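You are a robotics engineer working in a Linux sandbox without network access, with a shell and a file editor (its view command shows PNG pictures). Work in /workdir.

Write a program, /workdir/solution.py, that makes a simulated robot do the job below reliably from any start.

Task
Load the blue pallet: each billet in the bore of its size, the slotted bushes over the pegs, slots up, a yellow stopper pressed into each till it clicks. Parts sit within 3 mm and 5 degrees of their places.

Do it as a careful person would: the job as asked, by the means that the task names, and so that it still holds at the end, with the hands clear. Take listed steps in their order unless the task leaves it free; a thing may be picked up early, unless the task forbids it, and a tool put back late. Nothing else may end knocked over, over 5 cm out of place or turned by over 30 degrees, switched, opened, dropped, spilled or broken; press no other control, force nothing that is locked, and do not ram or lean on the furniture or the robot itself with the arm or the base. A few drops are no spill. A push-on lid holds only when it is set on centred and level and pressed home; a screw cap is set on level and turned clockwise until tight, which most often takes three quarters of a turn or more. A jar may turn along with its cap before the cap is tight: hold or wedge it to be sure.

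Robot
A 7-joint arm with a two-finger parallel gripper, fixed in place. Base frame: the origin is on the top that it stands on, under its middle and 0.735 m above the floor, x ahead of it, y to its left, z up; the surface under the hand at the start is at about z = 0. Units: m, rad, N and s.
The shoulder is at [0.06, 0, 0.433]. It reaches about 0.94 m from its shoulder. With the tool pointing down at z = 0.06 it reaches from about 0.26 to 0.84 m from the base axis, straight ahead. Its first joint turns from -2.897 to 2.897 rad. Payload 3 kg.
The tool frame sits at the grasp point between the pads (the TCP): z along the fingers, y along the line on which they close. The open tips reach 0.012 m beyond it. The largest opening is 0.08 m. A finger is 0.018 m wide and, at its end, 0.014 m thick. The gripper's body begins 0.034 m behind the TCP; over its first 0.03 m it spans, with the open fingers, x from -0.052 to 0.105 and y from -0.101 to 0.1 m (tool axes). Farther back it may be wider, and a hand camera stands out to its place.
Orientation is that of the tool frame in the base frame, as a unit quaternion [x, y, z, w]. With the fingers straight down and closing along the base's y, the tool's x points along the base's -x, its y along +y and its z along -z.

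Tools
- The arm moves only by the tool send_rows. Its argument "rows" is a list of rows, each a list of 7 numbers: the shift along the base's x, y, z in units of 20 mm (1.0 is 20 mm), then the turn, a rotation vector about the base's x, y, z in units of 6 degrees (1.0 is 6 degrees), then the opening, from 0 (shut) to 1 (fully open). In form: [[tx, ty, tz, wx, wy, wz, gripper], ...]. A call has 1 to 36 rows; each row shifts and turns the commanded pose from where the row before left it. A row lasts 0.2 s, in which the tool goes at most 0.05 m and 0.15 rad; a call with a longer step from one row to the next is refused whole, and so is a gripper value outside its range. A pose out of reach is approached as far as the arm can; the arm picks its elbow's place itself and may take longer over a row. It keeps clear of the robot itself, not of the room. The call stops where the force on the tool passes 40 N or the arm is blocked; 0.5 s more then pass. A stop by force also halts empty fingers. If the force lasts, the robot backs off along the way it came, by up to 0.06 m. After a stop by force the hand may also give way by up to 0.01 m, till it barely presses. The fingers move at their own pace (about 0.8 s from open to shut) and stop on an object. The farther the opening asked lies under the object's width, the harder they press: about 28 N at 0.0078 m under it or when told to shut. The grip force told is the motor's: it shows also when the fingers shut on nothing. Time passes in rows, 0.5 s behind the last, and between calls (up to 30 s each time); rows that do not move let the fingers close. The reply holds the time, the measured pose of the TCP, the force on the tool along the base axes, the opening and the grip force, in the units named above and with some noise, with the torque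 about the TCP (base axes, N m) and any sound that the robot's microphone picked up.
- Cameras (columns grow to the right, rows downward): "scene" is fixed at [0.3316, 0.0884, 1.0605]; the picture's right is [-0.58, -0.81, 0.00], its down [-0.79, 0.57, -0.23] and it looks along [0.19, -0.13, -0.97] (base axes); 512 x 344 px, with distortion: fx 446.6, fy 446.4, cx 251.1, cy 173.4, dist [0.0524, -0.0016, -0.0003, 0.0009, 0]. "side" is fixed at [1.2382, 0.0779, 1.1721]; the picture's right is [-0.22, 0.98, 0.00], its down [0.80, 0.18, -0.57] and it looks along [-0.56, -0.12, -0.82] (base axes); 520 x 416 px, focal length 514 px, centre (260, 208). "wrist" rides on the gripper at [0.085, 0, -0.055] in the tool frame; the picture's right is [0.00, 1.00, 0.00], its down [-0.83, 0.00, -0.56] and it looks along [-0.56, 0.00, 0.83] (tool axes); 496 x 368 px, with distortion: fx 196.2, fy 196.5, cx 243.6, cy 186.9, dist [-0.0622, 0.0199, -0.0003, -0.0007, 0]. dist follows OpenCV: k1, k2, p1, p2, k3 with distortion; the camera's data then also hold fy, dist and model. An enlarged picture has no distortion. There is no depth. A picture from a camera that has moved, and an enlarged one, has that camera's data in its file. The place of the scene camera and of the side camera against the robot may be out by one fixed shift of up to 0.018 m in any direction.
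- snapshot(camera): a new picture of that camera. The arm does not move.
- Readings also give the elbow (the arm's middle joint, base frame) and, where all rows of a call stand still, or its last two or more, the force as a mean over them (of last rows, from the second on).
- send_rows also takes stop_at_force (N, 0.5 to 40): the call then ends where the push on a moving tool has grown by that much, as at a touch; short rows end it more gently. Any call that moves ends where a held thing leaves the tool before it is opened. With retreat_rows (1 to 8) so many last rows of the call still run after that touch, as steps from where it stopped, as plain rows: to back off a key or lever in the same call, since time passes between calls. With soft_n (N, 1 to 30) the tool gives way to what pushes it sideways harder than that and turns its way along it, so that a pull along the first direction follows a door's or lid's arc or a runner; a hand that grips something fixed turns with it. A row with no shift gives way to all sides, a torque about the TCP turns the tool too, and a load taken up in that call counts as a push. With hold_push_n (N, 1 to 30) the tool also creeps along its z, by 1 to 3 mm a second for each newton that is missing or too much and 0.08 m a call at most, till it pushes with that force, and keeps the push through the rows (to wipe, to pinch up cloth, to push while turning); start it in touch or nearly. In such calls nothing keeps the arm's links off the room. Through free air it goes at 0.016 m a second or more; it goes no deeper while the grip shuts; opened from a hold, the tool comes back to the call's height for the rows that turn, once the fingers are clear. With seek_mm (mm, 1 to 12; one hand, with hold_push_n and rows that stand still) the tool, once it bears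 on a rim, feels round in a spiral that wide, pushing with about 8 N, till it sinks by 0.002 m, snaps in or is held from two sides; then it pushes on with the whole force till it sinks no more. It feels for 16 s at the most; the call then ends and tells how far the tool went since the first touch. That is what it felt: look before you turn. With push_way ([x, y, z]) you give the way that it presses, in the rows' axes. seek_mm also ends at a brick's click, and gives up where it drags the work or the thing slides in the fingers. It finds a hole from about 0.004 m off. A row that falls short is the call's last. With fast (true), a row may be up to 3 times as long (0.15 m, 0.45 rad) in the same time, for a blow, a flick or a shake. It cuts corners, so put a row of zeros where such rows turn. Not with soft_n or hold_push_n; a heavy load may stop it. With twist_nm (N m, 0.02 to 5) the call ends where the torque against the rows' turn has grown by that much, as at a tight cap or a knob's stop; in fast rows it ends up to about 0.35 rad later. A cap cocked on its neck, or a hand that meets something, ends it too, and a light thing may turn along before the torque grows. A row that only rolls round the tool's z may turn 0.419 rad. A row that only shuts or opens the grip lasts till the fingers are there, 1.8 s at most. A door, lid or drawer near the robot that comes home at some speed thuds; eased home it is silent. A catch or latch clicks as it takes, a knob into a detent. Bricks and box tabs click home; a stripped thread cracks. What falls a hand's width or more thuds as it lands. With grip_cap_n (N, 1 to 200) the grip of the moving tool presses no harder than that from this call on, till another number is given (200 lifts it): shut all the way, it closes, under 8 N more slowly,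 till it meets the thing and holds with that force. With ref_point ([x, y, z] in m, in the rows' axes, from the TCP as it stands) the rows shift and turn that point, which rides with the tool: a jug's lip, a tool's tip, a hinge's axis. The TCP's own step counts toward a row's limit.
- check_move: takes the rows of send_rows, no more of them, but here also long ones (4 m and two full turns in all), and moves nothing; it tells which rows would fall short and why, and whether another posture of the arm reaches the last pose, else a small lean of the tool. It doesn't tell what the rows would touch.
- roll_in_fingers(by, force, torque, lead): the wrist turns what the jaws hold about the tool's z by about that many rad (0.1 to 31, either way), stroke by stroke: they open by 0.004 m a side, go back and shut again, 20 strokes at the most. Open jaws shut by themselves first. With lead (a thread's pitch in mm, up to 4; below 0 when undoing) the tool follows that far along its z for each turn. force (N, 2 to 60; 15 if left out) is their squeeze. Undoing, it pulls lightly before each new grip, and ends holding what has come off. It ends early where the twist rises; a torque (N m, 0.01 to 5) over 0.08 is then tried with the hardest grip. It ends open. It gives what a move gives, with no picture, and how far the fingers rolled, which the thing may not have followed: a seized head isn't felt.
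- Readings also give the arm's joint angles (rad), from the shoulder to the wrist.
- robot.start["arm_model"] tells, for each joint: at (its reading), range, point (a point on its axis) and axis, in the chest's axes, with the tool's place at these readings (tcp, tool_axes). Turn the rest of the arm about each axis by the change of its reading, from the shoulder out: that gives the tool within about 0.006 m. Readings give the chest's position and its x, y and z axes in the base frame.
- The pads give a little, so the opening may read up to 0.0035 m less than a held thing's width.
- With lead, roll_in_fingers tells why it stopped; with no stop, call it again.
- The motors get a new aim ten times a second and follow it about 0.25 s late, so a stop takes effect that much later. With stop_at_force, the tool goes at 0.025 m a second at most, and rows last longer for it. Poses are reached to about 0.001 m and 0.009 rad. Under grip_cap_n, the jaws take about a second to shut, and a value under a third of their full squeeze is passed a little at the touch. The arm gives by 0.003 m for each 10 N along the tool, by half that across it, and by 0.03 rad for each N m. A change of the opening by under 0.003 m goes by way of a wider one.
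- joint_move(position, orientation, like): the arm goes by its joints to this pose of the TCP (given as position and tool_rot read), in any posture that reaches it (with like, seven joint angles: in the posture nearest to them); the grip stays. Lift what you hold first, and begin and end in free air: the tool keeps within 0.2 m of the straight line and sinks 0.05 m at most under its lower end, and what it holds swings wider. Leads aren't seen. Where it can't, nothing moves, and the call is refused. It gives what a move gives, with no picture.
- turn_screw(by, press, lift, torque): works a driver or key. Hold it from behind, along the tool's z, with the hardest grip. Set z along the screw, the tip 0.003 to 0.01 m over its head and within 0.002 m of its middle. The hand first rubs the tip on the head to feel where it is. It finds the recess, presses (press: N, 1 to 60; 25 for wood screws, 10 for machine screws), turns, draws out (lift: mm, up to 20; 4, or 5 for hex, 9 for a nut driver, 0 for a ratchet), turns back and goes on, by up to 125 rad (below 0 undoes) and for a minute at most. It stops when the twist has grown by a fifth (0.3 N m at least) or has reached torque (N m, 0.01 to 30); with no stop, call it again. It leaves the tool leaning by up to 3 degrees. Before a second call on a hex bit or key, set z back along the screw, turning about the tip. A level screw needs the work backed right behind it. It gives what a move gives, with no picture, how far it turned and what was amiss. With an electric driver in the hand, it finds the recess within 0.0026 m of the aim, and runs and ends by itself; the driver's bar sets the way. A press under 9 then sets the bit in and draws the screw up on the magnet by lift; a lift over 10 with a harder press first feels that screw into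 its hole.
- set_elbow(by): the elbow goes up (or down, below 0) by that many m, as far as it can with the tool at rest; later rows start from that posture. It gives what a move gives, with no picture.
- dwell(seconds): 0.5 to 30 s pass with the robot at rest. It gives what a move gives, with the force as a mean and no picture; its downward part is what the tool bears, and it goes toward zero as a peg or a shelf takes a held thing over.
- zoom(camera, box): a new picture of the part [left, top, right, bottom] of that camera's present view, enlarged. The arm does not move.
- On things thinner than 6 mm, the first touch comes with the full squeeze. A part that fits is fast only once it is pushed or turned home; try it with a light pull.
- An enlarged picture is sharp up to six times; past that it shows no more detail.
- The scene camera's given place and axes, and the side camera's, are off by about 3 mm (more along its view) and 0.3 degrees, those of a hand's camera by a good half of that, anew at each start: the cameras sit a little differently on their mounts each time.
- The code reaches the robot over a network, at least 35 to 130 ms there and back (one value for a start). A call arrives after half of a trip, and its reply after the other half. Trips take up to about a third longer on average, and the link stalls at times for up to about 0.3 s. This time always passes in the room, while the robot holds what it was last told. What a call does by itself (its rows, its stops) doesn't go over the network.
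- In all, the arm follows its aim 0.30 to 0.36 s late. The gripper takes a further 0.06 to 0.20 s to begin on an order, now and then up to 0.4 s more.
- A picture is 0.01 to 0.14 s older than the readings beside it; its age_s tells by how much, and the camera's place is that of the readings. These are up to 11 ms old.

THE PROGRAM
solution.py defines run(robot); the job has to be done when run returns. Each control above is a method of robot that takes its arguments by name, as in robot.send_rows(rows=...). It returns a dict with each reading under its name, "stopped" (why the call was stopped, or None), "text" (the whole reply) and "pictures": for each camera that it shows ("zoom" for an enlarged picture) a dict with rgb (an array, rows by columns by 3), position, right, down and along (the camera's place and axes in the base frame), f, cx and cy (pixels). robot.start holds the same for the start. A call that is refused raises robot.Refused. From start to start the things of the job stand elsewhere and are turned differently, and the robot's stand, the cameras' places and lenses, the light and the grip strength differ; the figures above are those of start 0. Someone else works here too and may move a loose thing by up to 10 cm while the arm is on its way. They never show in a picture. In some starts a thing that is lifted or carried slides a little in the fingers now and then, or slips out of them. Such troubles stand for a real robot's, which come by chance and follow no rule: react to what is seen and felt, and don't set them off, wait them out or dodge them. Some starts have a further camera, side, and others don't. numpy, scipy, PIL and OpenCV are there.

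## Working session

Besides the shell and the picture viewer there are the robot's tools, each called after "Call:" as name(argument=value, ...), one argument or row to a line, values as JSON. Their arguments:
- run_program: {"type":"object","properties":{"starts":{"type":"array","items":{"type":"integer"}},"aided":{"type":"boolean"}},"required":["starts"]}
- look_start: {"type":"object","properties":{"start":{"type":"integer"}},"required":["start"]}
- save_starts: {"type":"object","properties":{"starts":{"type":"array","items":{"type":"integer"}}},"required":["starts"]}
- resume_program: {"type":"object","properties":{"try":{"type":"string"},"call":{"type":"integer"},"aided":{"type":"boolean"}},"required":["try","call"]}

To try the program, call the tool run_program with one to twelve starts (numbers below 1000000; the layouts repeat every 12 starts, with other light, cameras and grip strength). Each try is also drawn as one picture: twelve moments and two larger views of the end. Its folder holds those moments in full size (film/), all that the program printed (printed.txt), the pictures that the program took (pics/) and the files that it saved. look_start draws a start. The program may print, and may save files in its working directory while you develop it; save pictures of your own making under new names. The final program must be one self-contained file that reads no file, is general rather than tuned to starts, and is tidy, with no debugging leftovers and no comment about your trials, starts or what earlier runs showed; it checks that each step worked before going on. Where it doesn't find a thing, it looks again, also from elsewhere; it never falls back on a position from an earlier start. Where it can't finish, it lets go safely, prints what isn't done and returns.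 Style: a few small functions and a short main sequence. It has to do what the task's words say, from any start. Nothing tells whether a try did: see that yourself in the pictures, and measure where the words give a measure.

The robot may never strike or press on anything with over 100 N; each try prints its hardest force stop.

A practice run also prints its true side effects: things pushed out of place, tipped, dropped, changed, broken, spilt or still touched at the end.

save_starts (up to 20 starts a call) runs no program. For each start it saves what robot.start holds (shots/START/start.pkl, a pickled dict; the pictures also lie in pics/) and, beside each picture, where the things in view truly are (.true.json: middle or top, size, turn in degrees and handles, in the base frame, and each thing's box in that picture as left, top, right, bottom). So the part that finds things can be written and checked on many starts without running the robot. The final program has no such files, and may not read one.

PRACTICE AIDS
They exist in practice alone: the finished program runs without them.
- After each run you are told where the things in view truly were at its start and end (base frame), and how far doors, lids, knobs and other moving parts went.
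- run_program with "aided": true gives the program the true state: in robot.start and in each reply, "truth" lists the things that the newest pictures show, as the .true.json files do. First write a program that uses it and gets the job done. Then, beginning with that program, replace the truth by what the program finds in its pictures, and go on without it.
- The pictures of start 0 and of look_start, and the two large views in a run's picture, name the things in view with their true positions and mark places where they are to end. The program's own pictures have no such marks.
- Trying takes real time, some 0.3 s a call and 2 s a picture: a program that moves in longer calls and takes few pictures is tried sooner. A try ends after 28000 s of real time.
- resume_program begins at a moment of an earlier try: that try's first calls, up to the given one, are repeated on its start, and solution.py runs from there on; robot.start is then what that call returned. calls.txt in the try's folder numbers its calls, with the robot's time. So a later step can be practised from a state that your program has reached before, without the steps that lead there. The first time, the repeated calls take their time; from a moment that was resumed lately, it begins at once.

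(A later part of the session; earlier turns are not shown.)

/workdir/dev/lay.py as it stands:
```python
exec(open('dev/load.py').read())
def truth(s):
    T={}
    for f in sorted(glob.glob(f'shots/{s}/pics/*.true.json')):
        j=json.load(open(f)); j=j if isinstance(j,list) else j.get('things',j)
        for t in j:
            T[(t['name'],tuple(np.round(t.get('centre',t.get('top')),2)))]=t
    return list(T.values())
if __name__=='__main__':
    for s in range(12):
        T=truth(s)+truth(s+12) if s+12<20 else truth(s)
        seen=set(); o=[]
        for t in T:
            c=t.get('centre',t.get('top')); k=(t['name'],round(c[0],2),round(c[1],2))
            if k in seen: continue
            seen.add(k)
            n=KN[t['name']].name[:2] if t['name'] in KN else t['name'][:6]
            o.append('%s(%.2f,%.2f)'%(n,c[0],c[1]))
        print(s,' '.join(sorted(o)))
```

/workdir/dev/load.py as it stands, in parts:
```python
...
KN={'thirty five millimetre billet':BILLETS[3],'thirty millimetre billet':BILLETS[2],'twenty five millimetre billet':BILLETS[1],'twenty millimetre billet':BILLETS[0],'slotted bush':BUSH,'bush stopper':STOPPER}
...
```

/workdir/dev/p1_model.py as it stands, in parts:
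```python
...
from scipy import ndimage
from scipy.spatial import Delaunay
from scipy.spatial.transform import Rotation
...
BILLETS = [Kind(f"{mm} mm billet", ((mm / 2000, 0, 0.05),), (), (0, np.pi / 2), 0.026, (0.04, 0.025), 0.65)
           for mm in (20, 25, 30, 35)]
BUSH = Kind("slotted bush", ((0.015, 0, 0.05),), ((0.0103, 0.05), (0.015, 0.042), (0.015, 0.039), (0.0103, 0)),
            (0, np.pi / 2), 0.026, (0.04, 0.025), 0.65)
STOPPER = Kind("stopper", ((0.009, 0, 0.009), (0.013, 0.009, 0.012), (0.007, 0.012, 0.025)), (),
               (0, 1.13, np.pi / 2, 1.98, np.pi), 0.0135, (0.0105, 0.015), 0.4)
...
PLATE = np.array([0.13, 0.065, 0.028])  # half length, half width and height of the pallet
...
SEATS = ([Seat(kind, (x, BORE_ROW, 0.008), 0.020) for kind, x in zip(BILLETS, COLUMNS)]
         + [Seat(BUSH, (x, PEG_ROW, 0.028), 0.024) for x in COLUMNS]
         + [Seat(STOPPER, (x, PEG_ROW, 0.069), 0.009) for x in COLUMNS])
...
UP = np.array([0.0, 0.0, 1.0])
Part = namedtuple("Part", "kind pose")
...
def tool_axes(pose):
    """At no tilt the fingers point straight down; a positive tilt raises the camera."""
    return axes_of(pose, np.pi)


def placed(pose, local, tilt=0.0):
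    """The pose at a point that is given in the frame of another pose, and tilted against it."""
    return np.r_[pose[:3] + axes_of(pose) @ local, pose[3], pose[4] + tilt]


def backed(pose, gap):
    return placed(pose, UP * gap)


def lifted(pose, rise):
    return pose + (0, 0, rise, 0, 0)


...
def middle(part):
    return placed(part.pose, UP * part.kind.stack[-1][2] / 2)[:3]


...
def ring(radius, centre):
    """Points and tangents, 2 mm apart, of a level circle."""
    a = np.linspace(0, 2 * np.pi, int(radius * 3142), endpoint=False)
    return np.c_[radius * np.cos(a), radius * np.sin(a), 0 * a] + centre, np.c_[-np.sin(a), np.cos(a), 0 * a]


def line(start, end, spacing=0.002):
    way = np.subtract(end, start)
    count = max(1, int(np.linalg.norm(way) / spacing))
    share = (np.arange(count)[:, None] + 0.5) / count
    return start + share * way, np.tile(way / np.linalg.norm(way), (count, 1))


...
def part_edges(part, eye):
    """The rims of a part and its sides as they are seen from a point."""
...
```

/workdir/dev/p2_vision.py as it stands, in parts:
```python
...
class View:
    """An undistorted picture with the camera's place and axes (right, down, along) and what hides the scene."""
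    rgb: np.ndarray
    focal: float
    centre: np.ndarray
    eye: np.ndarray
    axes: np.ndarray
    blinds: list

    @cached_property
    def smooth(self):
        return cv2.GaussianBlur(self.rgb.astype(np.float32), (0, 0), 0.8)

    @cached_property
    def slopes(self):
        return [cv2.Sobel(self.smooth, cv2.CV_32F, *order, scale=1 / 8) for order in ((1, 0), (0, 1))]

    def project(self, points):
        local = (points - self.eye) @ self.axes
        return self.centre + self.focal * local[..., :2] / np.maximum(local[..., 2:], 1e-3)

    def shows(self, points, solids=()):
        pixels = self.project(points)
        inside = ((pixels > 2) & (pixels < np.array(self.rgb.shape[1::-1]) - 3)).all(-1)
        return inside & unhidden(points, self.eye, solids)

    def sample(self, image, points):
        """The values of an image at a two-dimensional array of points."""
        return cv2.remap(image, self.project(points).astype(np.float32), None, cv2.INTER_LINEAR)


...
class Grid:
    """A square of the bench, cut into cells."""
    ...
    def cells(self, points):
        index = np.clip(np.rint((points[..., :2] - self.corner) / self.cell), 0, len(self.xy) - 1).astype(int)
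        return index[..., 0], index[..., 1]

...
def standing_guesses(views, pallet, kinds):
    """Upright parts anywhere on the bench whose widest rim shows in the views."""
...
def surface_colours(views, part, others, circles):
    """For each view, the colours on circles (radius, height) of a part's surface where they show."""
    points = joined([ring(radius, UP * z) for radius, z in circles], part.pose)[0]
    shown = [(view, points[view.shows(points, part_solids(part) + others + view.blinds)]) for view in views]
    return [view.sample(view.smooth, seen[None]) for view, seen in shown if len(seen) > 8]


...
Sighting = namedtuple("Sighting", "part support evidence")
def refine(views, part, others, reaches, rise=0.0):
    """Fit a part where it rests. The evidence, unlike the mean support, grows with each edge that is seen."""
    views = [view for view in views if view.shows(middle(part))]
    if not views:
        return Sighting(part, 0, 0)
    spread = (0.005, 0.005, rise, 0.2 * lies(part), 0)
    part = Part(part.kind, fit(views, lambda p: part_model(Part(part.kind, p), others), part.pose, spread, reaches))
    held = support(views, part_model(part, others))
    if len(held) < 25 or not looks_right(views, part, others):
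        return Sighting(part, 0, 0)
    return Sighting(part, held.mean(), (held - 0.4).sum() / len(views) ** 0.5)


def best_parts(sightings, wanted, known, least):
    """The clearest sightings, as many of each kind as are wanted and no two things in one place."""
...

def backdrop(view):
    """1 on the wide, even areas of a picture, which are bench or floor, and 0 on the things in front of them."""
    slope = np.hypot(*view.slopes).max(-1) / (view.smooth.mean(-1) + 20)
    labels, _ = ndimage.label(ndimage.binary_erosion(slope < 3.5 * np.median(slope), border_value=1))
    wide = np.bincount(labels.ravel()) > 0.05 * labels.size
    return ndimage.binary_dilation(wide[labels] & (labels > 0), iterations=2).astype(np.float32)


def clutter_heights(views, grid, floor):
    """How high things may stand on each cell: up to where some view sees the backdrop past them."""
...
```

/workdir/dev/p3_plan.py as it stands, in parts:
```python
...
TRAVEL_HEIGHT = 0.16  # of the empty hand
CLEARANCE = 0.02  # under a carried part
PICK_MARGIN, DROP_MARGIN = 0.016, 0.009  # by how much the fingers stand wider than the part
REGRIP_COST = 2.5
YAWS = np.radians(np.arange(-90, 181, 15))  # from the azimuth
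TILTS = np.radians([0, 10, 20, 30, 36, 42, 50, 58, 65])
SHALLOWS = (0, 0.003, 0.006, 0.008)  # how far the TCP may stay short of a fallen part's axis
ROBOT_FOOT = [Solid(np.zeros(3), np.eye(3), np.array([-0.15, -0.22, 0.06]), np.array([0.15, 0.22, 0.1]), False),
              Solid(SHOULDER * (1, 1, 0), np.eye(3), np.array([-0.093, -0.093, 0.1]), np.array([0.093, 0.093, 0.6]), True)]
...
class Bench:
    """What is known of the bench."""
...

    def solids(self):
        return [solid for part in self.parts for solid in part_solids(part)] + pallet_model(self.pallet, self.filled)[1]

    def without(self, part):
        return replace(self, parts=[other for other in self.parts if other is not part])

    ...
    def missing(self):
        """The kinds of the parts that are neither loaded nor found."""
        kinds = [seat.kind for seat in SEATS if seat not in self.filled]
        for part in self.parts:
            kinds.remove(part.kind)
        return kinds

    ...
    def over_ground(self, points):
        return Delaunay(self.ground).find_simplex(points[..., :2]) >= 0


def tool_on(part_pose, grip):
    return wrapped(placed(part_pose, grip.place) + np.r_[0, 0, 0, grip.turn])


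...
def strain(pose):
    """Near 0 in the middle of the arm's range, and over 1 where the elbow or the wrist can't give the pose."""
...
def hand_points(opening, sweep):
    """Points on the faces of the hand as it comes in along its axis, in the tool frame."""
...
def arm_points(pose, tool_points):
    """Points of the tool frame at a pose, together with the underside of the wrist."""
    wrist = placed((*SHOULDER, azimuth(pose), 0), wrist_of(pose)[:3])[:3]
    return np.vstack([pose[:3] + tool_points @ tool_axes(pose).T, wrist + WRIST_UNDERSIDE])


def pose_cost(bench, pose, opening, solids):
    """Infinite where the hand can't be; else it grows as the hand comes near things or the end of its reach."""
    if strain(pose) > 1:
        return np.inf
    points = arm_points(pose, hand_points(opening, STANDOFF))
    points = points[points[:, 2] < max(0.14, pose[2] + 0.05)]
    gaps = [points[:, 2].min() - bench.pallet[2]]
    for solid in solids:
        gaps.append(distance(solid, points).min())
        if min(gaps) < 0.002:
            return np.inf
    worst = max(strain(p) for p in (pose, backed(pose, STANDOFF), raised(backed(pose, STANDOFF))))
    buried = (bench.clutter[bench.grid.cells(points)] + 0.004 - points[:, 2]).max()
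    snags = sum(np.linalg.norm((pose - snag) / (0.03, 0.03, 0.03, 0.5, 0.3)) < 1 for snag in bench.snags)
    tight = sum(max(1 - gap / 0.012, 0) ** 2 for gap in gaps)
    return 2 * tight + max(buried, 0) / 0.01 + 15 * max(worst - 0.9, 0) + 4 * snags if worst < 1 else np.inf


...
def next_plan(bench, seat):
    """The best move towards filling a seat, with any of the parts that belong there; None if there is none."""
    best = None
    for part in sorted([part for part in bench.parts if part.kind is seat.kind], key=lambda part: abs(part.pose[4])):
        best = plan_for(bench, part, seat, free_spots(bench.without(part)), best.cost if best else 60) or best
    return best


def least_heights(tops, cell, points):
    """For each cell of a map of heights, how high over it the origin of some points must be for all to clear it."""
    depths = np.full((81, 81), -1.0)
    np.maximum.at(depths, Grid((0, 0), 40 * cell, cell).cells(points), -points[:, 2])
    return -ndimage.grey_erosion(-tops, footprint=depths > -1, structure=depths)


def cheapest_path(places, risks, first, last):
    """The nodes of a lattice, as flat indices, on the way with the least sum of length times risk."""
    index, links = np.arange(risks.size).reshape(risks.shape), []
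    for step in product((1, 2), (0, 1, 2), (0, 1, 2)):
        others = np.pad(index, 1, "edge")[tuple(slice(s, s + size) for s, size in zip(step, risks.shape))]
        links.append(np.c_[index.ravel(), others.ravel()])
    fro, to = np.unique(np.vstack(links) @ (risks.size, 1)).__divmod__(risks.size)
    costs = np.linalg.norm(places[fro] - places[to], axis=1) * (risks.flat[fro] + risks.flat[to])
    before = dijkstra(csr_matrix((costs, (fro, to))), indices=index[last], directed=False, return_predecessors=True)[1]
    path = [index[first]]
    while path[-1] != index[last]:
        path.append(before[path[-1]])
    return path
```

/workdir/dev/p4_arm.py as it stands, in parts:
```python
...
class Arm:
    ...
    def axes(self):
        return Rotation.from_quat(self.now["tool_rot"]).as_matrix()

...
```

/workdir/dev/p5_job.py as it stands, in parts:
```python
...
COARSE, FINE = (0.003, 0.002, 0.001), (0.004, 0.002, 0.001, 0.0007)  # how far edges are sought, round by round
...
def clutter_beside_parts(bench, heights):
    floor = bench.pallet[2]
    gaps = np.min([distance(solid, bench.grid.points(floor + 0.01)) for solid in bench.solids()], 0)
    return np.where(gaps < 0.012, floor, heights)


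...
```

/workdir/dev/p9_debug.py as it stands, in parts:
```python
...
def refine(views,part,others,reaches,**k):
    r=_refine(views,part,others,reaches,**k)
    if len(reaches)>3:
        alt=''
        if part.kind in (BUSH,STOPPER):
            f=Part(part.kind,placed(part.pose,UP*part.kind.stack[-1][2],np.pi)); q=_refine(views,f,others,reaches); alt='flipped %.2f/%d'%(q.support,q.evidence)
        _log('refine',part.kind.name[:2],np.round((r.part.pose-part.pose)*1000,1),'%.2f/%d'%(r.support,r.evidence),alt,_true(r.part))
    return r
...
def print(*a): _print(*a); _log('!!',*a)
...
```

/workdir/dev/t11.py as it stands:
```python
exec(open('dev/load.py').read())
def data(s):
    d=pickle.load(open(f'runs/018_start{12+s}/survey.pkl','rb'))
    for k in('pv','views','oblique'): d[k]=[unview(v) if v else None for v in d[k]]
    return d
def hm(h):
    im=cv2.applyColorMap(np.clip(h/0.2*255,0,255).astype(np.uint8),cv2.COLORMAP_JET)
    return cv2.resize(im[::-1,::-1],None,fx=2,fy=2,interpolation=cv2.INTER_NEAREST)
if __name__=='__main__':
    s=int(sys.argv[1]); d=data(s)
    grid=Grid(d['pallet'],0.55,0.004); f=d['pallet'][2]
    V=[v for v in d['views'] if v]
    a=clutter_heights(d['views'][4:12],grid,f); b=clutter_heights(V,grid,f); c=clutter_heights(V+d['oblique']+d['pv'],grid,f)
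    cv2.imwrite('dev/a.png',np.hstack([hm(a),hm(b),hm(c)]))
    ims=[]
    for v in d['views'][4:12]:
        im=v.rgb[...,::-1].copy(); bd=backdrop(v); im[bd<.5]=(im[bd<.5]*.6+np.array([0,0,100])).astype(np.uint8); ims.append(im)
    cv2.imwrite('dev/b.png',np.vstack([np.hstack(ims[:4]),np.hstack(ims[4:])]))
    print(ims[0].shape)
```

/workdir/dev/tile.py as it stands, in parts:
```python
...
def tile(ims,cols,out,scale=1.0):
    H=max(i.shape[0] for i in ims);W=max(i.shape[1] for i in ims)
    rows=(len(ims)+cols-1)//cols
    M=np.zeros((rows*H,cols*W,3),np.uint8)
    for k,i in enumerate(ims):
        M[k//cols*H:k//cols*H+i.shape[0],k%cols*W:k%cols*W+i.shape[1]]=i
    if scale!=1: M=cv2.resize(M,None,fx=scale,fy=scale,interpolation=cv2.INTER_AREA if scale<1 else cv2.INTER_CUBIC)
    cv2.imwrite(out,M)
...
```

```bash
cd /workdir && python3 - <<'EOF'
p=open('dev/p3_plan.py').read()
a=p.index('def least_heights(')
p=p[:a]+'''def least_heights(tops, cell, points):
    """For each cell of a map of heights, how high over it the origin of some points must be for all to clear it."""
    depths = np.full((71, 71), -1.0)
    np.maximum.at(depths, Grid((0, 0), 35 * cell, cell).cells(points), -points[:, 2])
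    return -ndimage.grey_erosion(-tops, footprint=depths > -1, structure=depths)


def cheapest_path(places, risks, first, last):
    """The way through a lattice, never back along its first axis, with the least sum of length times risk."""
    index = np.arange(risks.size).reshape(risks.shape)
    steps = [index[step] - index[0, 1, 1] for step in product(range(2), range(3), range(3))]
    fro = np.repeat(index[:-1, 1:-1, 1:-1], len(steps))
    to, places = fro + np.resize(steps, len(fro)), places.reshape(risks.size, -1)
    costs = np.linalg.norm(places[fro] - places[to], axis=1) * risks.flat[to]
    before = dijkstra(csr_matrix((costs, (fro, to)), (risks.size,) * 2), indices=index[first], return_predecessors=True)[1]
    path = [index[last]]
    while path[-1] != index[first]:
        path.append(before[path[-1]])
    return np.unravel_index(path[::-1], risks.shape)


def best_route(bench, start, goal, opening, load=None):
    """A way in reach, clear of all things, from over one pose to over another.

    A load is kept low, over the bench and away from things, so that a slip does the least harm.
    """
    grid = Grid(bench.grid.corner + 0.55, 0.55, 2 * bench.grid.cell)
    tops = ndimage.maximum_filter(bench.heights(), MARGIN_CELLS)[::2, ::2]
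    count = int(np.linalg.norm((goal - start)[3:]) / 0.25) + 2
    layers = []
    for turn in [*np.linspace(start, goal, count), goal]:
        points = arm_points(turn, hand_points(opening, 0)) - lifted(turn, 0.008)[:3]
        if load is not None:
            points = np.vstack([points, load @ tool_axes(turn).T - UP * CLEARANCE])
        heights = np.maximum(least_heights(tops, grid.cell, points), TRAVEL_HEIGHT if load is None else 0)
        layers.append(np.dstack([grid.points(heights), np.full(grid.xy.shape, turn[3:])]))
    poses = np.array(layers)
    rise = poses[..., 2] - poses[..., 2].min((1, 2), keepdims=True)
    unsure = 0 if load is None else 4 * ~bench.over_ground(grid.xy)
    risks = 1 + ndimage.gaussian_filter(rise / 0.02 + unsure, (0, 2, 2)) + rise / 0.02
    risks += 300 * np.maximum(strain(np.moveaxis(poses, -1, 0)) - 0.92, 0)
    nodes = cheapest_path(poses * (1, 1, 0.5, 0.04, 0.04), risks, (0, *grid.cells(start)), (count - 1, *grid.cells(goal)))
    route, stride = poses[nodes], 5 if load is None else 2
    route[:, 2] = ndimage.maximum_filter1d(route[:, 2], 2 * stride + 1)
    return [np.r_[start[:2], route[0, 2], start[3:]], *route[stride:-1:stride], np.r_[goal[:2], route[-1, 2], goal[3:]]]
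'''
p=p.replace('REGRIP_COST = 2.5\n','REGRIP_COST = 2.5\nMARGIN_CELLS = 7\n')
p=p.replace('''    buried = (bench.clutter[bench.grid.cells(points)] + 0.004 - points[:, 2]).max()
''','''    cells = bench.grid.cells(points)
    buried, near = (max((tops[cells] + 0.004 - points[:, 2]).max(), 0) for tops in (bench.clutter, bench.surround))
''').replace("2 * tight + max(buried, 0) / 0.01 +","2 * tight + buried / 0.01 + near / 0.06 +")
p=p.replace('''    def solids(self):''','''    @cached_property
    def surround(self):
        return ndimage.maximum_filter(self.clutter, MARGIN_CELLS + 2)

    def solids(self):''')
open('dev/p3_plan.py','w').write(p)
p=open('dev/p1_model.py').read()
p=p.replace("from scipy.spatial import Delaunay","from scipy.sparse import csr_matrix\nfrom scipy.sparse.csgraph import dijkstra\nfrom scipy.spatial import Delaunay")
open('dev/p1_model.py','w').write(p)
EOF
cat > dev/t13.py <<'EOF'
exec(open('dev/t11.py').read().split("if __name__")[0])
import os
def real_bench(s):
    d=data(s); P=d['pallet']; V=d['views']
    b=Bench(P,Grid(P,.55,.004),[placed(P, PLATE * (x, y, 0))[:2] for x in (-1, 1) for y in (-1, 1)])
    f=f'/tmp/sight{s}.pkl'
    if not os.path.exists(f):
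        t=time.time()
        S=[refine(V,g,b.solids(),COARSE) for g in standing_guesses(V,P,list(dict.fromkeys(b.missing())))]
        pickle.dump([([x.name for x in (q.part.kind,)][0],q.part.pose,q.support,q.evidence) for q in S],open(f,'wb')); print('sight time',time.time()-t)
    K={k.name:k for k in BILLETS+[BUSH,STOPPER]}
    S=[Sighting(Part(K[n],p),a,e) for n,p,a,e in pickle.load(open(f,'rb'))]
    b.parts=best_parts(S,b.missing(),[],0.6)
    b.clutter=clutter_beside_parts(b,clutter_heights(V,b.grid,P[2])); b.fixtures=b.clutter
    b.ground+=[p.pose[:2] for p in b.parts]
    return b,S,d
def one(s):
    b,S,d=real_bench(s); im=hm(b.heights()); out=['layout %d missing %s'%(s,[k.name for k in b.missing()])]
    px=lambda p:tuple((2*(len(b.grid.xy)-1-np.array(b.grid.cells(p))[::-1])).tolist())
    for seat in SEATS:
        for k in range(4):
            t=time.time(); p=next_plan(b,seat); t1=time.time()
            if not p: out.append(' NONE'); break
            b.parts=b.without(p.part).parts
            pose=tool_on(p.source,p.grip); part=Part(seat.kind,p.source)
            load=(part_edges(part,pose[:3])[0]-pose[:3])@tool_axes(pose)
            h=(p.seat.depth if p.seat else 0)+CLEARANCE
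            r=best_route(b,backed(lifted(pose,.004),.016),tool_on(lifted(p.target,h),p.grip),p.grip.width,load)
            out.append(' %s %.1f/%d%s %.1f+%.1fs str %.2f %s'%(seat.kind.name[:2],p.cost,np.degrees(p.grip.turn[1]),'' if p.seat else 'S',t1-t,time.time()-t1,max(map(strain,r)),' '.join(str(int(1000*(q[2]-pose[2]))) for q in r)))
            for u,v in zip(r,r[1:]): cv2.line(im,px(u),px(v),(255,255,255) if u[2]-pose[2]<.03 else (0,255,255) if u[2]-pose[2]<.06 else (255,0,255),1)
            if p.seat: b.filled.append(seat); break
            b.parts.append(Part(seat.kind,p.target))
    return '\n'.join(out),im[40:-60,120:-60]
if __name__=='__main__':
    from multiprocessing import Pool
    with Pool(2) as pool: R=pool.map(one,[int(a) for a in sys.argv[1:]])
    print('\n'.join(r[0] for r in R)); tile([r[1] for r in R],min(len(R),4),'dev/a.png',1.3)
EOF
OMP_NUM_THREADS=1 timeout 550 python3 dev/t13.py 2 8 10 3
```

```text
sight time 5.920757532119751
sight time 5.4904680252075195
sight time 5.816827058792114
sight time 6.491326332092285
layout 2 missing []
 20 0.6/0 0.6+0.5s str 0.74 19 19 19 19 19 19 19 19 19 19 19 19 19 19 47 47 47 47 47 47 47 47 47
 25 0.5/0 0.7+0.5s str 0.67 19 47 47 47 47 47 47 47 47 47 47 47 47 47 47
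 30 0.6/0 0.6+0.7s str 0.88 19 19 19 19 19 19 47 47 47 47 47 47 47 47 47 47
 35 6.2/36 0.4+1.4s str 0.92 94 94 94 64 19 19 19 19 19 19 19 19 47 47 47 47 47 47
 sl 0.0/0 2.9+0.5s str 0.75 19 19 47 70 70 70 70 70
 sl 0.1/0 1.9+0.6s str 0.82 19 19 19 19 19 19 19 19 19 19 19 19 19 47 70 70 70 70 70
 sl 0.4/20 1.2+0.5s str 0.78 19 19 19 19 19 19 19 19 21 21 21 21 21 21 21 31 44 44 44 47 70 70 70 70 70
 sl 0.7/0 0.6+0.6s str 0.60 114 114 114 114 84 77 77 77 77
 st 0.8/0 2.3+0.4s str 0.71 19 19 19 19 20 20 20 20 20 20 20 26 26 26 26 26 26 26 26 44 44 44 44 44 44 49 88 97 97 97 97
 st 0.8/0 1.8+0.4s str 0.85 26 42 42 42 42 42 49 88 97 97 97 97
 st 0.9/0 1.2+0.5s str 0.80 19 19 19 20 20 20 20 38 88 97 97 97 97
 st 0.9/0 0.6+0.5s str 0.67 19 19 19 19 19 20 42 47 97 97 97 97
layout 8 missing ['slotted bush']
 20 0.5/0 0.5+0.5s str 0.76 34 34 34 34 47 47 47 47 47 47 47 47 47 47 47 47 47 47 47
 25 0.6/0 0.7+0.4s str 0.90 19 19 19 19 31 44 47 70 70 70 70 70 47 47
 30 0.6/0 0.6+0.5s str 0.62 19 19 31 47 47 47 47 47 47 47 47 47
 35 9.6/36 0.5+0.6s str 0.87 146 146 105 20 20 20 20 20 20 20 20 20 20 47 47 47 47 47 47 47
 sl 0.1/0 2.1+0.5s str 0.74 45 45 45 35 20 20 20 20 20 20 20 20 20 20 44 44 44 47 47 47 70 70 70 70 70
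 sl 0.2/10 1.3+0.5s str 0.75 19 19 19 44 44 47 47 56 70 70 70 70
 sl 0.6/20 0.6+0.5s str 0.73 44 44 44 44 34 44 44 44 31 21 21 44 44 44 44 44 31 47 47 70 70 70 70
 NONE
 st 0.8/0 1.9+0.4s str 0.75 26 26 35 44 44 49 72 97 97 97 97
 st 0.9/0 1.2+0.4s str 0.78 29 47 97 97 97 97
 st 1.1/10 0.7+0.4s str 0.86 19 19 19 19 19 19 19 19 19 19 19 19 19 19 19 19 19 19 38 47 50 97 97 97 97
 st 0.4/20 0.4+0.4s str 0.76 36 49 49 49 49 49 49 49 49 49 49 47 39 21 22 47 70 70 70 70
layout 10 missing []
 20 0.6/10 0.8+0.6s str 0.82 19 19 19 19 19 19 47 47 47 47 47 47 47 47 47 47 47 47 47 47 47 47 47
 25 0.6/0 1.0+1.0s str 0.90 19 19 19 19 47 47 70 70 70 70 70 70 47
 30 0.7/10 0.7+0.6s str 0.70 44 44 44 21 21 21 19 19 19 19 19 19 19 47 47 47 47 47 47 47 47 47 47
 35 0.6/0 0.8+0.7s str 0.64 44 44 19 19 19 19 47 47 47 47 47 47
 sl 0.2/10 3.0+0.6s str 0.86 19 19 19 19 19 47 70 70 70 70
 sl 0.7/0 2.0+0.7s str 0.79 115 115 115 77 77 77 77 77 77 70
 sl 1.3/36 1.1+0.6s str 0.85 54 54 54 54 44 44 44 31 30 30 26 19 19 19 47 70 70 70 70 70
 sl 7.1/58S 2.0+1.2s str 0.87 566 566 34 34 37 44 46 46 46 46 46 46 46 46 46 46 46 46 46 34 34 44 44 44 44 44 44 31 19 19 19 19 19 19 19
 sl 0.1/0 0.8+0.5s str 0.61 20 20 20 47 47 70 70 70 70
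 st 0.9/10 3.0+0.5s str 0.86 24 31 35 35 35 35 31 29 29 29 29 29 71 97 97 97 97
 st 0.8/0 3.3+0.5s str 0.76 26 26 26 36 49 97 97 97 97
 st 1.2/20 2.1+0.5s str 0.69 21 21 19 19 19 19 19 19 19 21 28 66 97 97 97 97
 st 4.6/36S 1.6+0.6s str 0.84 41 41 45 47 68 77 77 77 77 77 77 77 77 77 77 77 77 77 77 77 77 77 77 47 20 20 20 20
 st 0.8/0 0.7+0.5s str 0.60 20 20 20 38 47 97 97 97 97
layout 3 missing ['stopper']
 20 0.7/0 0.8+0.6s str 0.84 19 19 19 19 19 19 19 19 19 19 19 19 19 19 47 47 47 47 47 47 47 47
 25 0.5/0 0.7+0.6s str 0.65 34 34 31 31 47 47 47 70 70 70 70 70 70 70 47 47 47
 30 0.5/0 0.9+0.6s str 0.60 19 19 19 47 47 70 70 70 70 47 47 47
 NONE
 sl 0.1/0 2.8+0.6s str 0.84 19 19 19 19 19 47 47 70 70 70 70
 sl 0.2/10 2.1+0.6s str 0.70 19 19 19 19 19 19 19 19 25 25 19 47 47 70 70 70
 sl 0.2/0 1.6+0.9s str 0.80 19 19 19 19 19 19 19 19 31 47 70 70 70 70
 sl 0.4/20 0.7+0.5s str 0.74 35 35 20 20 20 20 21 21 21 21 21 31 31 31 31 44 47 53 53 70 70 70 70
 st 0.8/0 1.7+0.5s str 0.73 19 26 26 26 47 97 97 97 97
 st 0.9/0 1.2+0.5s str 0.62 19 26 42 49 88 97 97 97 97
 st 5.9/36S 1.5+1.0s str 0.74 120 120 111 27 34 34 34 21 21 21 19 19 19 19 19 19 19 19 19 19 19 19 19 19
 st 0.8/0 0.8+0.4s str 0.62 19 26 36 38 72 97 97 97 97
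 NONE
```

View /workdir/dev/a.png

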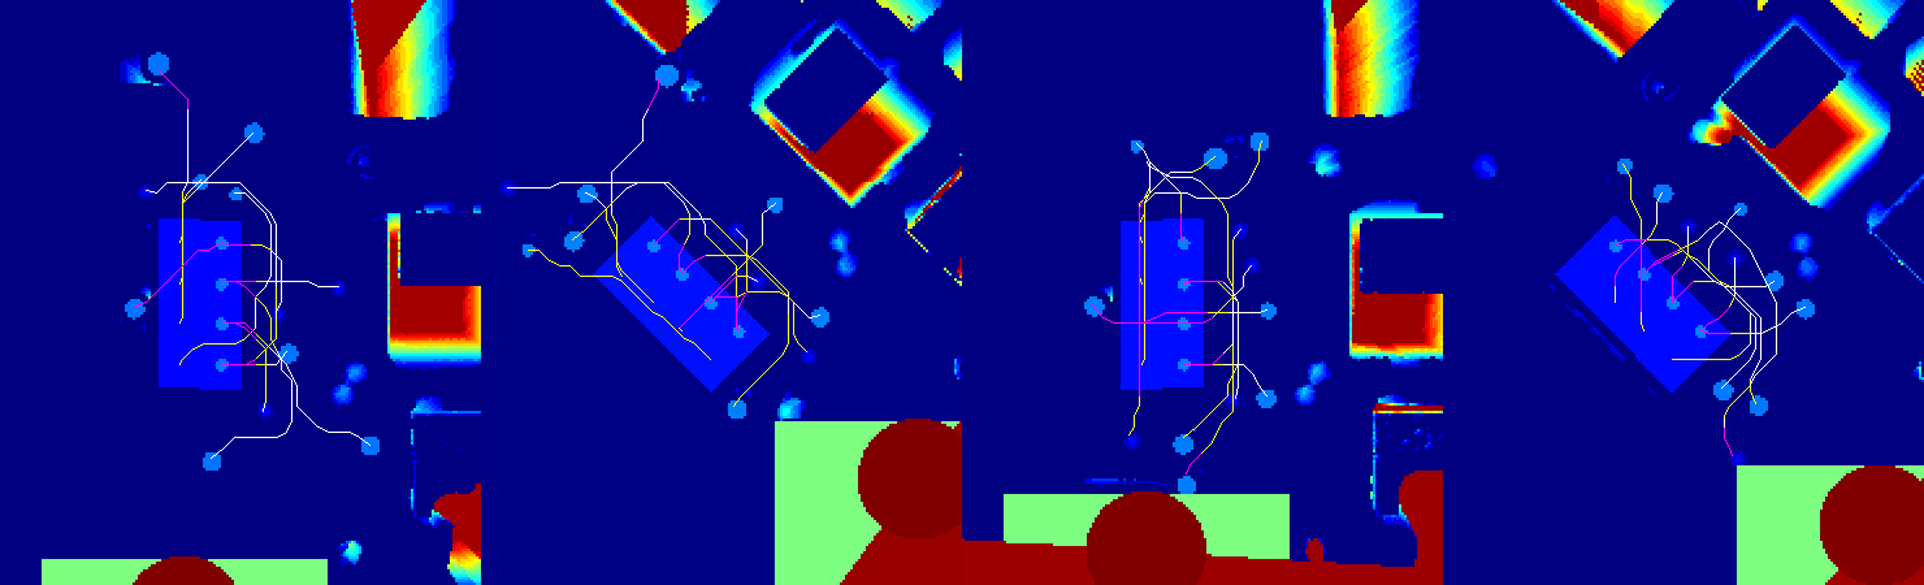

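```bash
cd /workdir && python3 - <<'EOF'
p=open('dev/p3_plan.py').read()
a=p.index('def best_route(')
p=p[:a]+'''def best_route(bench, start, goal, opening, load=None):
    """A way in reach, clear of all things, from over one pose to over another.

    A load is kept low, over the bench and away from things, so that a slip does the least harm.
    """
    def bulk(pose):
        points = arm_points(pose, hand_points(opening, 0)) - lifted(pose, 0.008)[:3]
        return np.vstack([points, [-UP * TRAVEL_HEIGHT] if load is None else load @ tool_axes(pose).T - UP * CLEARANCE])

    heights, grid = bench.heights(), Grid(bench.grid.corner + REACH, REACH, 2 * bench.grid.cell)
    tops = [ndimage.maximum_filter(heights, size) for size in (1, 3, 5, 7)]
    turns = np.linspace(start, goal, int(np.linalg.norm((goal - start)[3:]) / 0.25) + 2)
    poses = np.array([np.dstack([grid.points(least_heights(tops[-1][::2, ::2], grid.cell, bulk(turn))),
                                 np.full(grid.xy.shape, turn[3:])]) for turn in [*turns, goal]])
    rise = (poses[..., 2] - poses[..., 2].min((1, 2), keepdims=True)) / CLEARANCE
    unsure = 0 if load is None else 4 * ~bench.over_ground(grid.xy)
    risks = 1 + rise + ndimage.gaussian_filter(rise + unsure, (0, 2, 2))
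    risks += 300 * np.maximum(strain(np.moveaxis(poses, -1, 0)) - 0.92, 0)
    nodes = cheapest_path(poses * (1, 1, 0.5, 0.04, 0.04), risks, (0, *grid.cells(start)), (len(turns) - 1, *grid.cells(goal)))
    route = np.vstack([start, ndimage.uniform_filter1d(poses[nodes], 3, axis=0)[1:-1], goal])
    for index, pose in enumerate(route):
        points = bulk(pose) + (*pose[:2], 0)
        pose[2] = (tops[min(index, len(route) - 1 - index, 3)][bench.grid.cells(points)] - points[:, 2]).max()
    stride = 5 if load is None else 2
    route[:, 2] = ndimage.maximum_filter1d(route[:, 2], 2 * stride + 1)
    return [*route[:-1:stride], route[-1]]
'''
p=p.replace('MARGIN_CELLS = 7\n','REACH = 0.55  # of the map of the bench, from the pallet\n').replace('MARGIN_CELLS + 2','7')
open('dev/p3_plan.py','w').write(p)

p=open('dev/p2_vision.py').read()
a=p.index('def backdrop(')
p=p[:a]+'''def emptiness(view, solids):
    """A picture's votes: many for a wide, even area (bench or floor), one for a known solid, one against for all else."""
    slope = np.hypot(*view.slopes).max(-1) / (view.smooth.mean(-1) + 20)
    labels, _ = ndimage.label(ndimage.binary_erosion(slope < 3.5 * np.median(slope), border_value=1))
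    wide = np.bincount(labels.ravel()) > 0.05 * labels.size
    votes = np.full(labels.shape, -1, np.float32)
    for solid in solids:
        if solid.round:
            rims = np.vstack([ring(solid.high[0] + 0.006, UP * z)[0] for z in (solid.low[2], solid.high[2] + 0.004)])
            pixels = np.clip(view.project(solid.origin + rims @ solid.axes.T), -2000, 2000)
            cv2.fillConvexPoly(votes, cv2.convexHull(pixels.astype(np.int32)), 1)
    votes[ndimage.binary_dilation(wide[labels] & (labels > 0), iterations=2)] = 30
    return votes


def clutter_heights(views, grid, floor, solids):
    """How high unknown things may stand on each cell: up to where the views vote for empty space."""
    heights, covered = np.full(grid.xy.shape[:2], floor), True
    votes = [emptiness(view, solids) for view in views]
    for z in floor + np.arange(0.01, 0.2, 0.01):
        covered &= sum(view.sample(image, grid.points(z)) for view, image in zip(views, votes)) <= 0
        heights[covered] = z + 0.005
    return heights
'''
p=p.replace('''    views = [view for view in views if view.shows(middle(part))]
    if not views:''','''    views = [view for view in views if view.shows(middle(part), others)]
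    views = sorted(views, key=lambda view: np.linalg.norm(view.eye - middle(part)))[:5]
    if not views:''')
open('dev/p2_vision.py','w').write(p)
EOF
cat > dev/t14.py <<'EOF'
exec(open('dev/lay.py').read().split("if __name__")[0])
exec(open('dev/t11.py').read().split("if __name__")[0])
def one(s):
    d=data(s); P=d['pallet']; V=d['views']
    b=Bench(P,Grid(P,.55,.004),[]); t=time.time()
    S=[refine(V,g,b.solids()+ROBOT_FOOT,COARSE) for g in standing_guesses(V,P,list(dict.fromkeys(b.missing())))]
    pickle.dump([(q.part.kind.name,q.part.pose,q.support,q.evidence) for q in S],open(f'/tmp/sight{s}.pkl','wb'))
    T=[(KN[t['name']],np.array(t['centre'])) for t in truth(s)+(truth(s+12) if s<8 else []) if t['name'] in KN]
    ok=lambda q:any(k is q.part.kind and np.linalg.norm(c[:2]-q.part.pose[:2])<.004 for k,c in T)
    parts=best_parts(S,b.missing(),[],0.6); sel=[q for q in S if any(q.part is p for p in parts)]
    o='%d %.0fs n=%d '%(s,time.time()-t,len(sel))+' '.join('%s%s:%.2f/%d'%('' if ok(q) else '!!',q.part.kind.name[:2],q.support,q.evidence) for q in sorted(sel,key=lambda q:q.support)[:5])
    o+=' BAD '+str([(q.part.kind.name[:2],q.part.pose[:2].round(3).tolist(),round(float(q.support),2)) for q in sel if not ok(q)])
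    o+='\n     false: '+' '.join('%s:%.2f/%d(%.2f,%.2f)'%(q.part.kind.name[:2],q.support,q.evidence,*q.part.pose[:2]) for q in sorted([q for q in S if not ok(q)],key=lambda q:-q.support)[:4])
    return o
if __name__=='__main__':
    from multiprocessing import Pool
    with Pool(2) as pool: print('\n'.join(pool.map(one,range(12))))
EOF
OMP_NUM_THREADS=1 timeout 550 python3 dev/t14.py
```

```text
0 7s n=12 sl:0.69/130 sl:0.70/135 sl:0.71/137 sl:0.71/140 st:0.72/79 BAD []
     false: 35:0.83/77(0.77,-0.50) 25:0.67/64(0.60,0.08) 20:0.62/43(0.91,-0.07) 30:0.62/58(0.63,-0.20)
1 8s n=12 sl:0.69/127 30:0.70/64 sl:0.71/139 sl:0.72/142 sl:0.72/142 BAD []
     false: 35:0.63/34(0.18,-0.90) 30:0.61/55(0.49,-0.52) 20:0.60/43(0.22,-0.41) 30:0.57/29(-0.01,-0.86)
2 7s n=12 sl:0.66/116 sl:0.67/121 sl:0.67/109 st:0.72/77 sl:0.73/145 BAD []
     false: 35:0.80/75(0.77,-0.51) 30:0.70/71(0.91,0.04) 25:0.61/49(0.80,-0.11) 20:0.57/37(0.73,-0.03)
3 8s n=11 sl:0.63/102 sl:0.64/109 sl:0.65/110 sl:0.66/118 20:0.69/62 BAD [('35', [0.898, 0.184], 0.84)]
     false: 35:0.84/82(0.90,0.18) 30:0.64/57(0.66,0.27) 30:0.63/38(0.89,0.18) 25:0.62/34(0.30,-0.07)
4 7s n=12 sl:0.67/120 sl:0.69/127 sl:0.69/132 sl:0.73/146 35:0.75/92 BAD []
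     false: 35:0.86/85(0.77,-0.51) 30:0.63/57(0.91,-0.02) 25:0.63/57(0.77,-0.19) 20:0.58/38(0.71,-0.13)
5 7s n=11 sl:0.61/96 st:0.62/54 sl:0.63/103 sl:0.64/107 20:0.72/69 BAD []
     false: 35:0.85/84(0.71,-0.50) 30:0.67/74(0.76,-0.12) 25:0.65/61(0.65,-0.13) 20:0.58/40(0.75,0.02)
6 7s n=12 sl:0.64/109 sl:0.65/92 sl:0.67/96 sl:0.70/132 30:0.70/71 BAD []
     false: 35:0.77/82(0.66,-0.45) 20:0.67/58(0.55,0.14) 30:0.62/60(0.68,-0.01) sl:0.55/68(0.55,0.13)
7 6s n=12 sl:0.67/115 sl:0.69/126 sl:0.71/139 sl:0.73/148 st:0.78/93 BAD []
     false: 35:0.87/86(0.71,-0.46) 30:0.67/73(0.72,-0.03) 25:0.65/54(0.39,-0.10) 20:0.60/43(0.71,-0.09)
8 7s n=12 sl:0.66/118 sl:0.67/120 st:0.67/62 st:0.68/67 sl:0.68/103 BAD []
     false: 35:0.83/80(0.83,0.18) 30:0.64/58(0.68,0.39) 25:0.58/45(0.50,0.51) 35:0.55/45(0.50,0.51)
9 7s n=12 st:0.67/60 sl:0.69/130 sl:0.70/133 sl:0.71/140 sl:0.72/141 BAD []
     false: 35:0.86/82(0.77,-0.50) 30:0.68/74(0.70,-0.11) 20:0.60/44(0.79,0.03) 25:0.59/42(0.52,-0.23)
10 6s n=12 sl:0.68/97 sl:0.69/120 sl:0.71/138 sl:0.75/142 st:0.77/91 BAD []
     false: 35:0.87/87(0.66,-0.50) 30:0.67/72(0.66,-0.11) 25:0.64/57(0.69,-0.17) 20:0.59/40(0.43,-0.19)
11 7s n=12 sl:0.70/136 sl:0.70/135 sl:0.73/144 20:0.74/72 25:0.75/86 BAD []
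     false: 35:0.81/74(0.77,-0.51) 30:0.67/70(0.80,-0.08) 25:0.66/62(0.75,0.03) 30:0.64/41(0.76,-0.50)
```

```bash
cd /workdir && cat > dev/t15.py <<'EOF'
exec(open('dev/lay.py').read().split("if __name__")[0])
exec(open('dev/t11.py').read().split("if __name__")[0])
def crop(v,p,r=40,sc=2.5):
    u=v.project(np.array(p)); M=np.float32([[sc,0,(r-u[0])*sc],[0,sc,(r-u[1])*sc]])
    return cv2.warpAffine(v.rgb[...,::-1],M,(int(2*r*sc),)*2,flags=cv2.INTER_CUBIC)
def row(V,p,n=8):
    vs=sorted([v for v in V if v.shows(np.array(p))],key=lambda v:np.linalg.norm(v.eye-p))[:n]
    return [crop(v,p) for v in vs]+[np.zeros((200,200,3),np.uint8)]*(n-len(vs))
if __name__=='__main__':
    ims=[]
    for s in (3,5):
        K={k.name:k for k in BILLETS+[BUSH,STOPPER]}
        S=[Sighting(Part(K[n],p),a,e) for n,p,a,e in pickle.load(open(f'/tmp/sight{s}.pkl','rb'))]
        V=data(s)['views']
        if s==3: ims+=row(V,[0.898,0.184,.025])
        for t in truth(s):
            if t['name'] in KN:
                q=[x for x in S if x.part.kind is KN[t['name']] and np.linalg.norm(x.part.pose[:2]-t['centre'][:2])<.005]
                best=max([x.support for x in q],default=-1)
                if best<.62 or (s==3 and 'thirty five' in t['name']): print(s,t['name'],t['centre'],[(round(x.support,2),int(x.evidence)) for x in q]); ims+=row(V,t['centre'])
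    tile(ims,8,'dev/a.png')
    print([ (t['name'],t.get('centre'),t.get('size')) for t in truth(4) if t['name'] not in KN])
EOF
OMP_NUM_THREADS=1 timeout 550 python3 dev/t15.py
```

```text
3 thirty five millimetre billet [0.665, 0.271, 0.025] [(np.float64(0.69), 76)]
3 bush stopper [0.613, 0.607, 0.013] [(np.float64(0.58), 41)]
5 slotted bush [0.454, -0.214, 0.025] [(np.float64(0.61), 96)]
5 slotted bush [0.194, 0.055, 0.025] [(np.float64(0.58), 64)]
5 bush stopper [0.767, -0.027, 0.013] [(np.float64(0.62), 54)]
[('parts pallet', [0.54, -0.025, 0.026], [0.26, 0.13, 0.052]), ('bore plug', [0.4, -0.245, 0.018], [0.03, 0.03, 0.036]), ('bore plug', [0.435, -0.265, 0.018], [0.03, 0.03, 0.036]), ('pulse button', [0.492, -0.355, 0.075], None)]
```

View /workdir/dev/a.png

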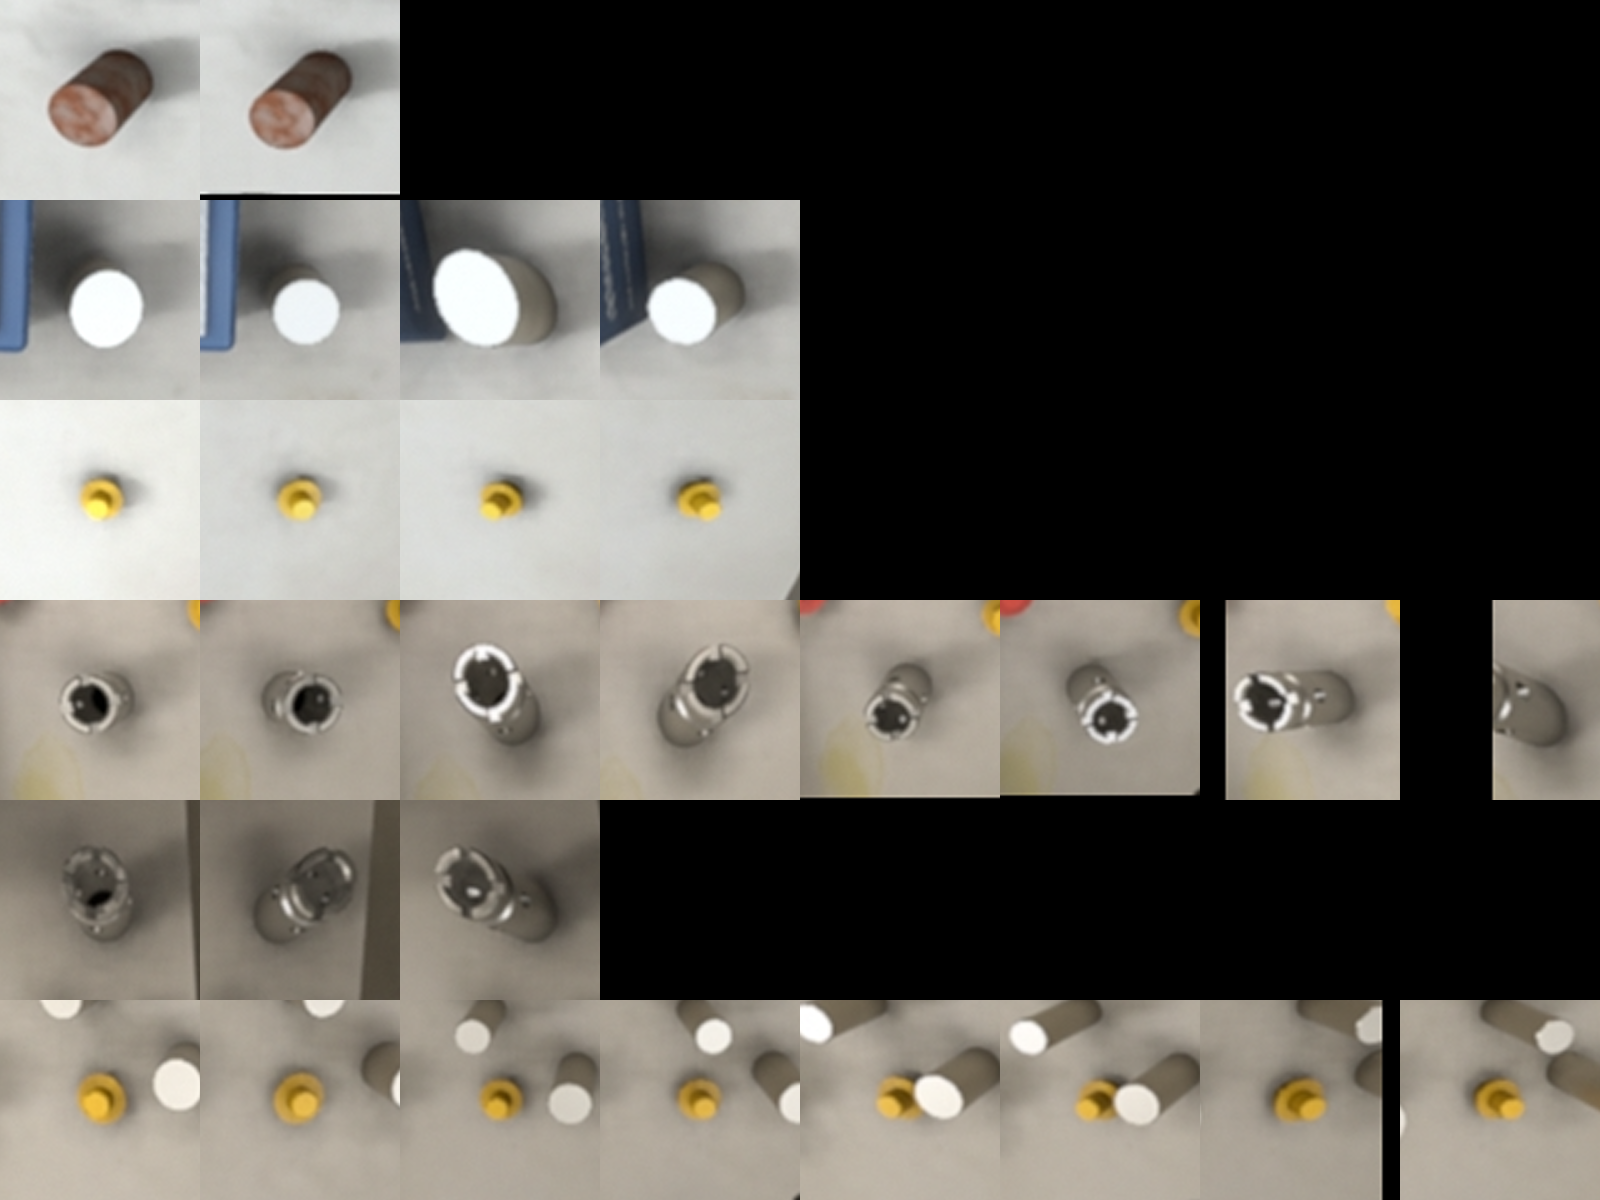

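```bash
cd /workdir && cat > dev/t16.py <<'EOF'
exec(open('dev/t15.py').read().split("if __name__")[0])
K={k.name:k for k in BILLETS+[BUSH,STOPPER]}
for s in range(12):
    S=[Sighting(Part(K[n],p),a,e) for n,p,a,e in pickle.load(open(f'/tmp/sight{s}.pkl','rb'))]
    V=data(s)['views']
    T=[(KN[t['name']],np.array(t['centre'])) for t in truth(s)+(truth(s+12) if s<8 else []) if t['name'] in KN]
    near=lambda q:any(np.linalg.norm(c[:2]-q.part.pose[:2])<.02 for k,c in T)
    ok=lambda q:any(k is q.part.kind and np.linalg.norm(c[:2]-q.part.pose[:2])<.004 for k,c in T)
    def st(q):
        part=q.part; r,_,top=part.kind.stack[-1]
        vs=sorted([v for v in V if v.shows(middle(part))],key=lambda v:np.linalg.norm(v.eye-middle(part)))[:5]
        c=surface_colours(vs,part,[],[(r,z) for z in np.linspace(.1,.9,9)*top]+[(a*r,z) for a in(.4,.75) for z in(0,top)])
        h=cv2.cvtColor(np.concatenate(c,1),cv2.COLOR_RGB2HSV)[0]
        return np.median(h[:,0]),np.median(h[:,1])
    t=np.array([st(q) for q in S if ok(q) and q.part.kind is not STOPPER])
    print(s,'true hue %d..%d sat %.2f..%.2f'%(t[:,0].min(),t[:,0].max(),t[:,1].min(),t[:,1].max()),' false',[(q.part.kind.name[:2],q.part.pose[:2].round(2).tolist(),'%.2f/%d h%d s%.2f'%(q.support,q.evidence,*st(q))) for q in sorted(S,key=lambda q:-q.support) if not near(q) and q.support>.5][:4])
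EOF
OMP_NUM_THREADS=1 timeout 550 python3 dev/t16.py
```

```text
Traceback (most recent call last):
  File "/workdir/dev/t16.py", line 1, in <module>
    exec(open('dev/t15.py').read().split("if __name__")[0])
    ~~~~^^^^^^^^^^^^^^^^^^^^^^^^^^^^^^^^^^^^^^^^^^^^^^^^^^^
  File "<string>", line 1
    exec(open('dev/lay.py').read().split("
                                         ^
SyntaxError: unterminated string literal (detected at line 1)
```

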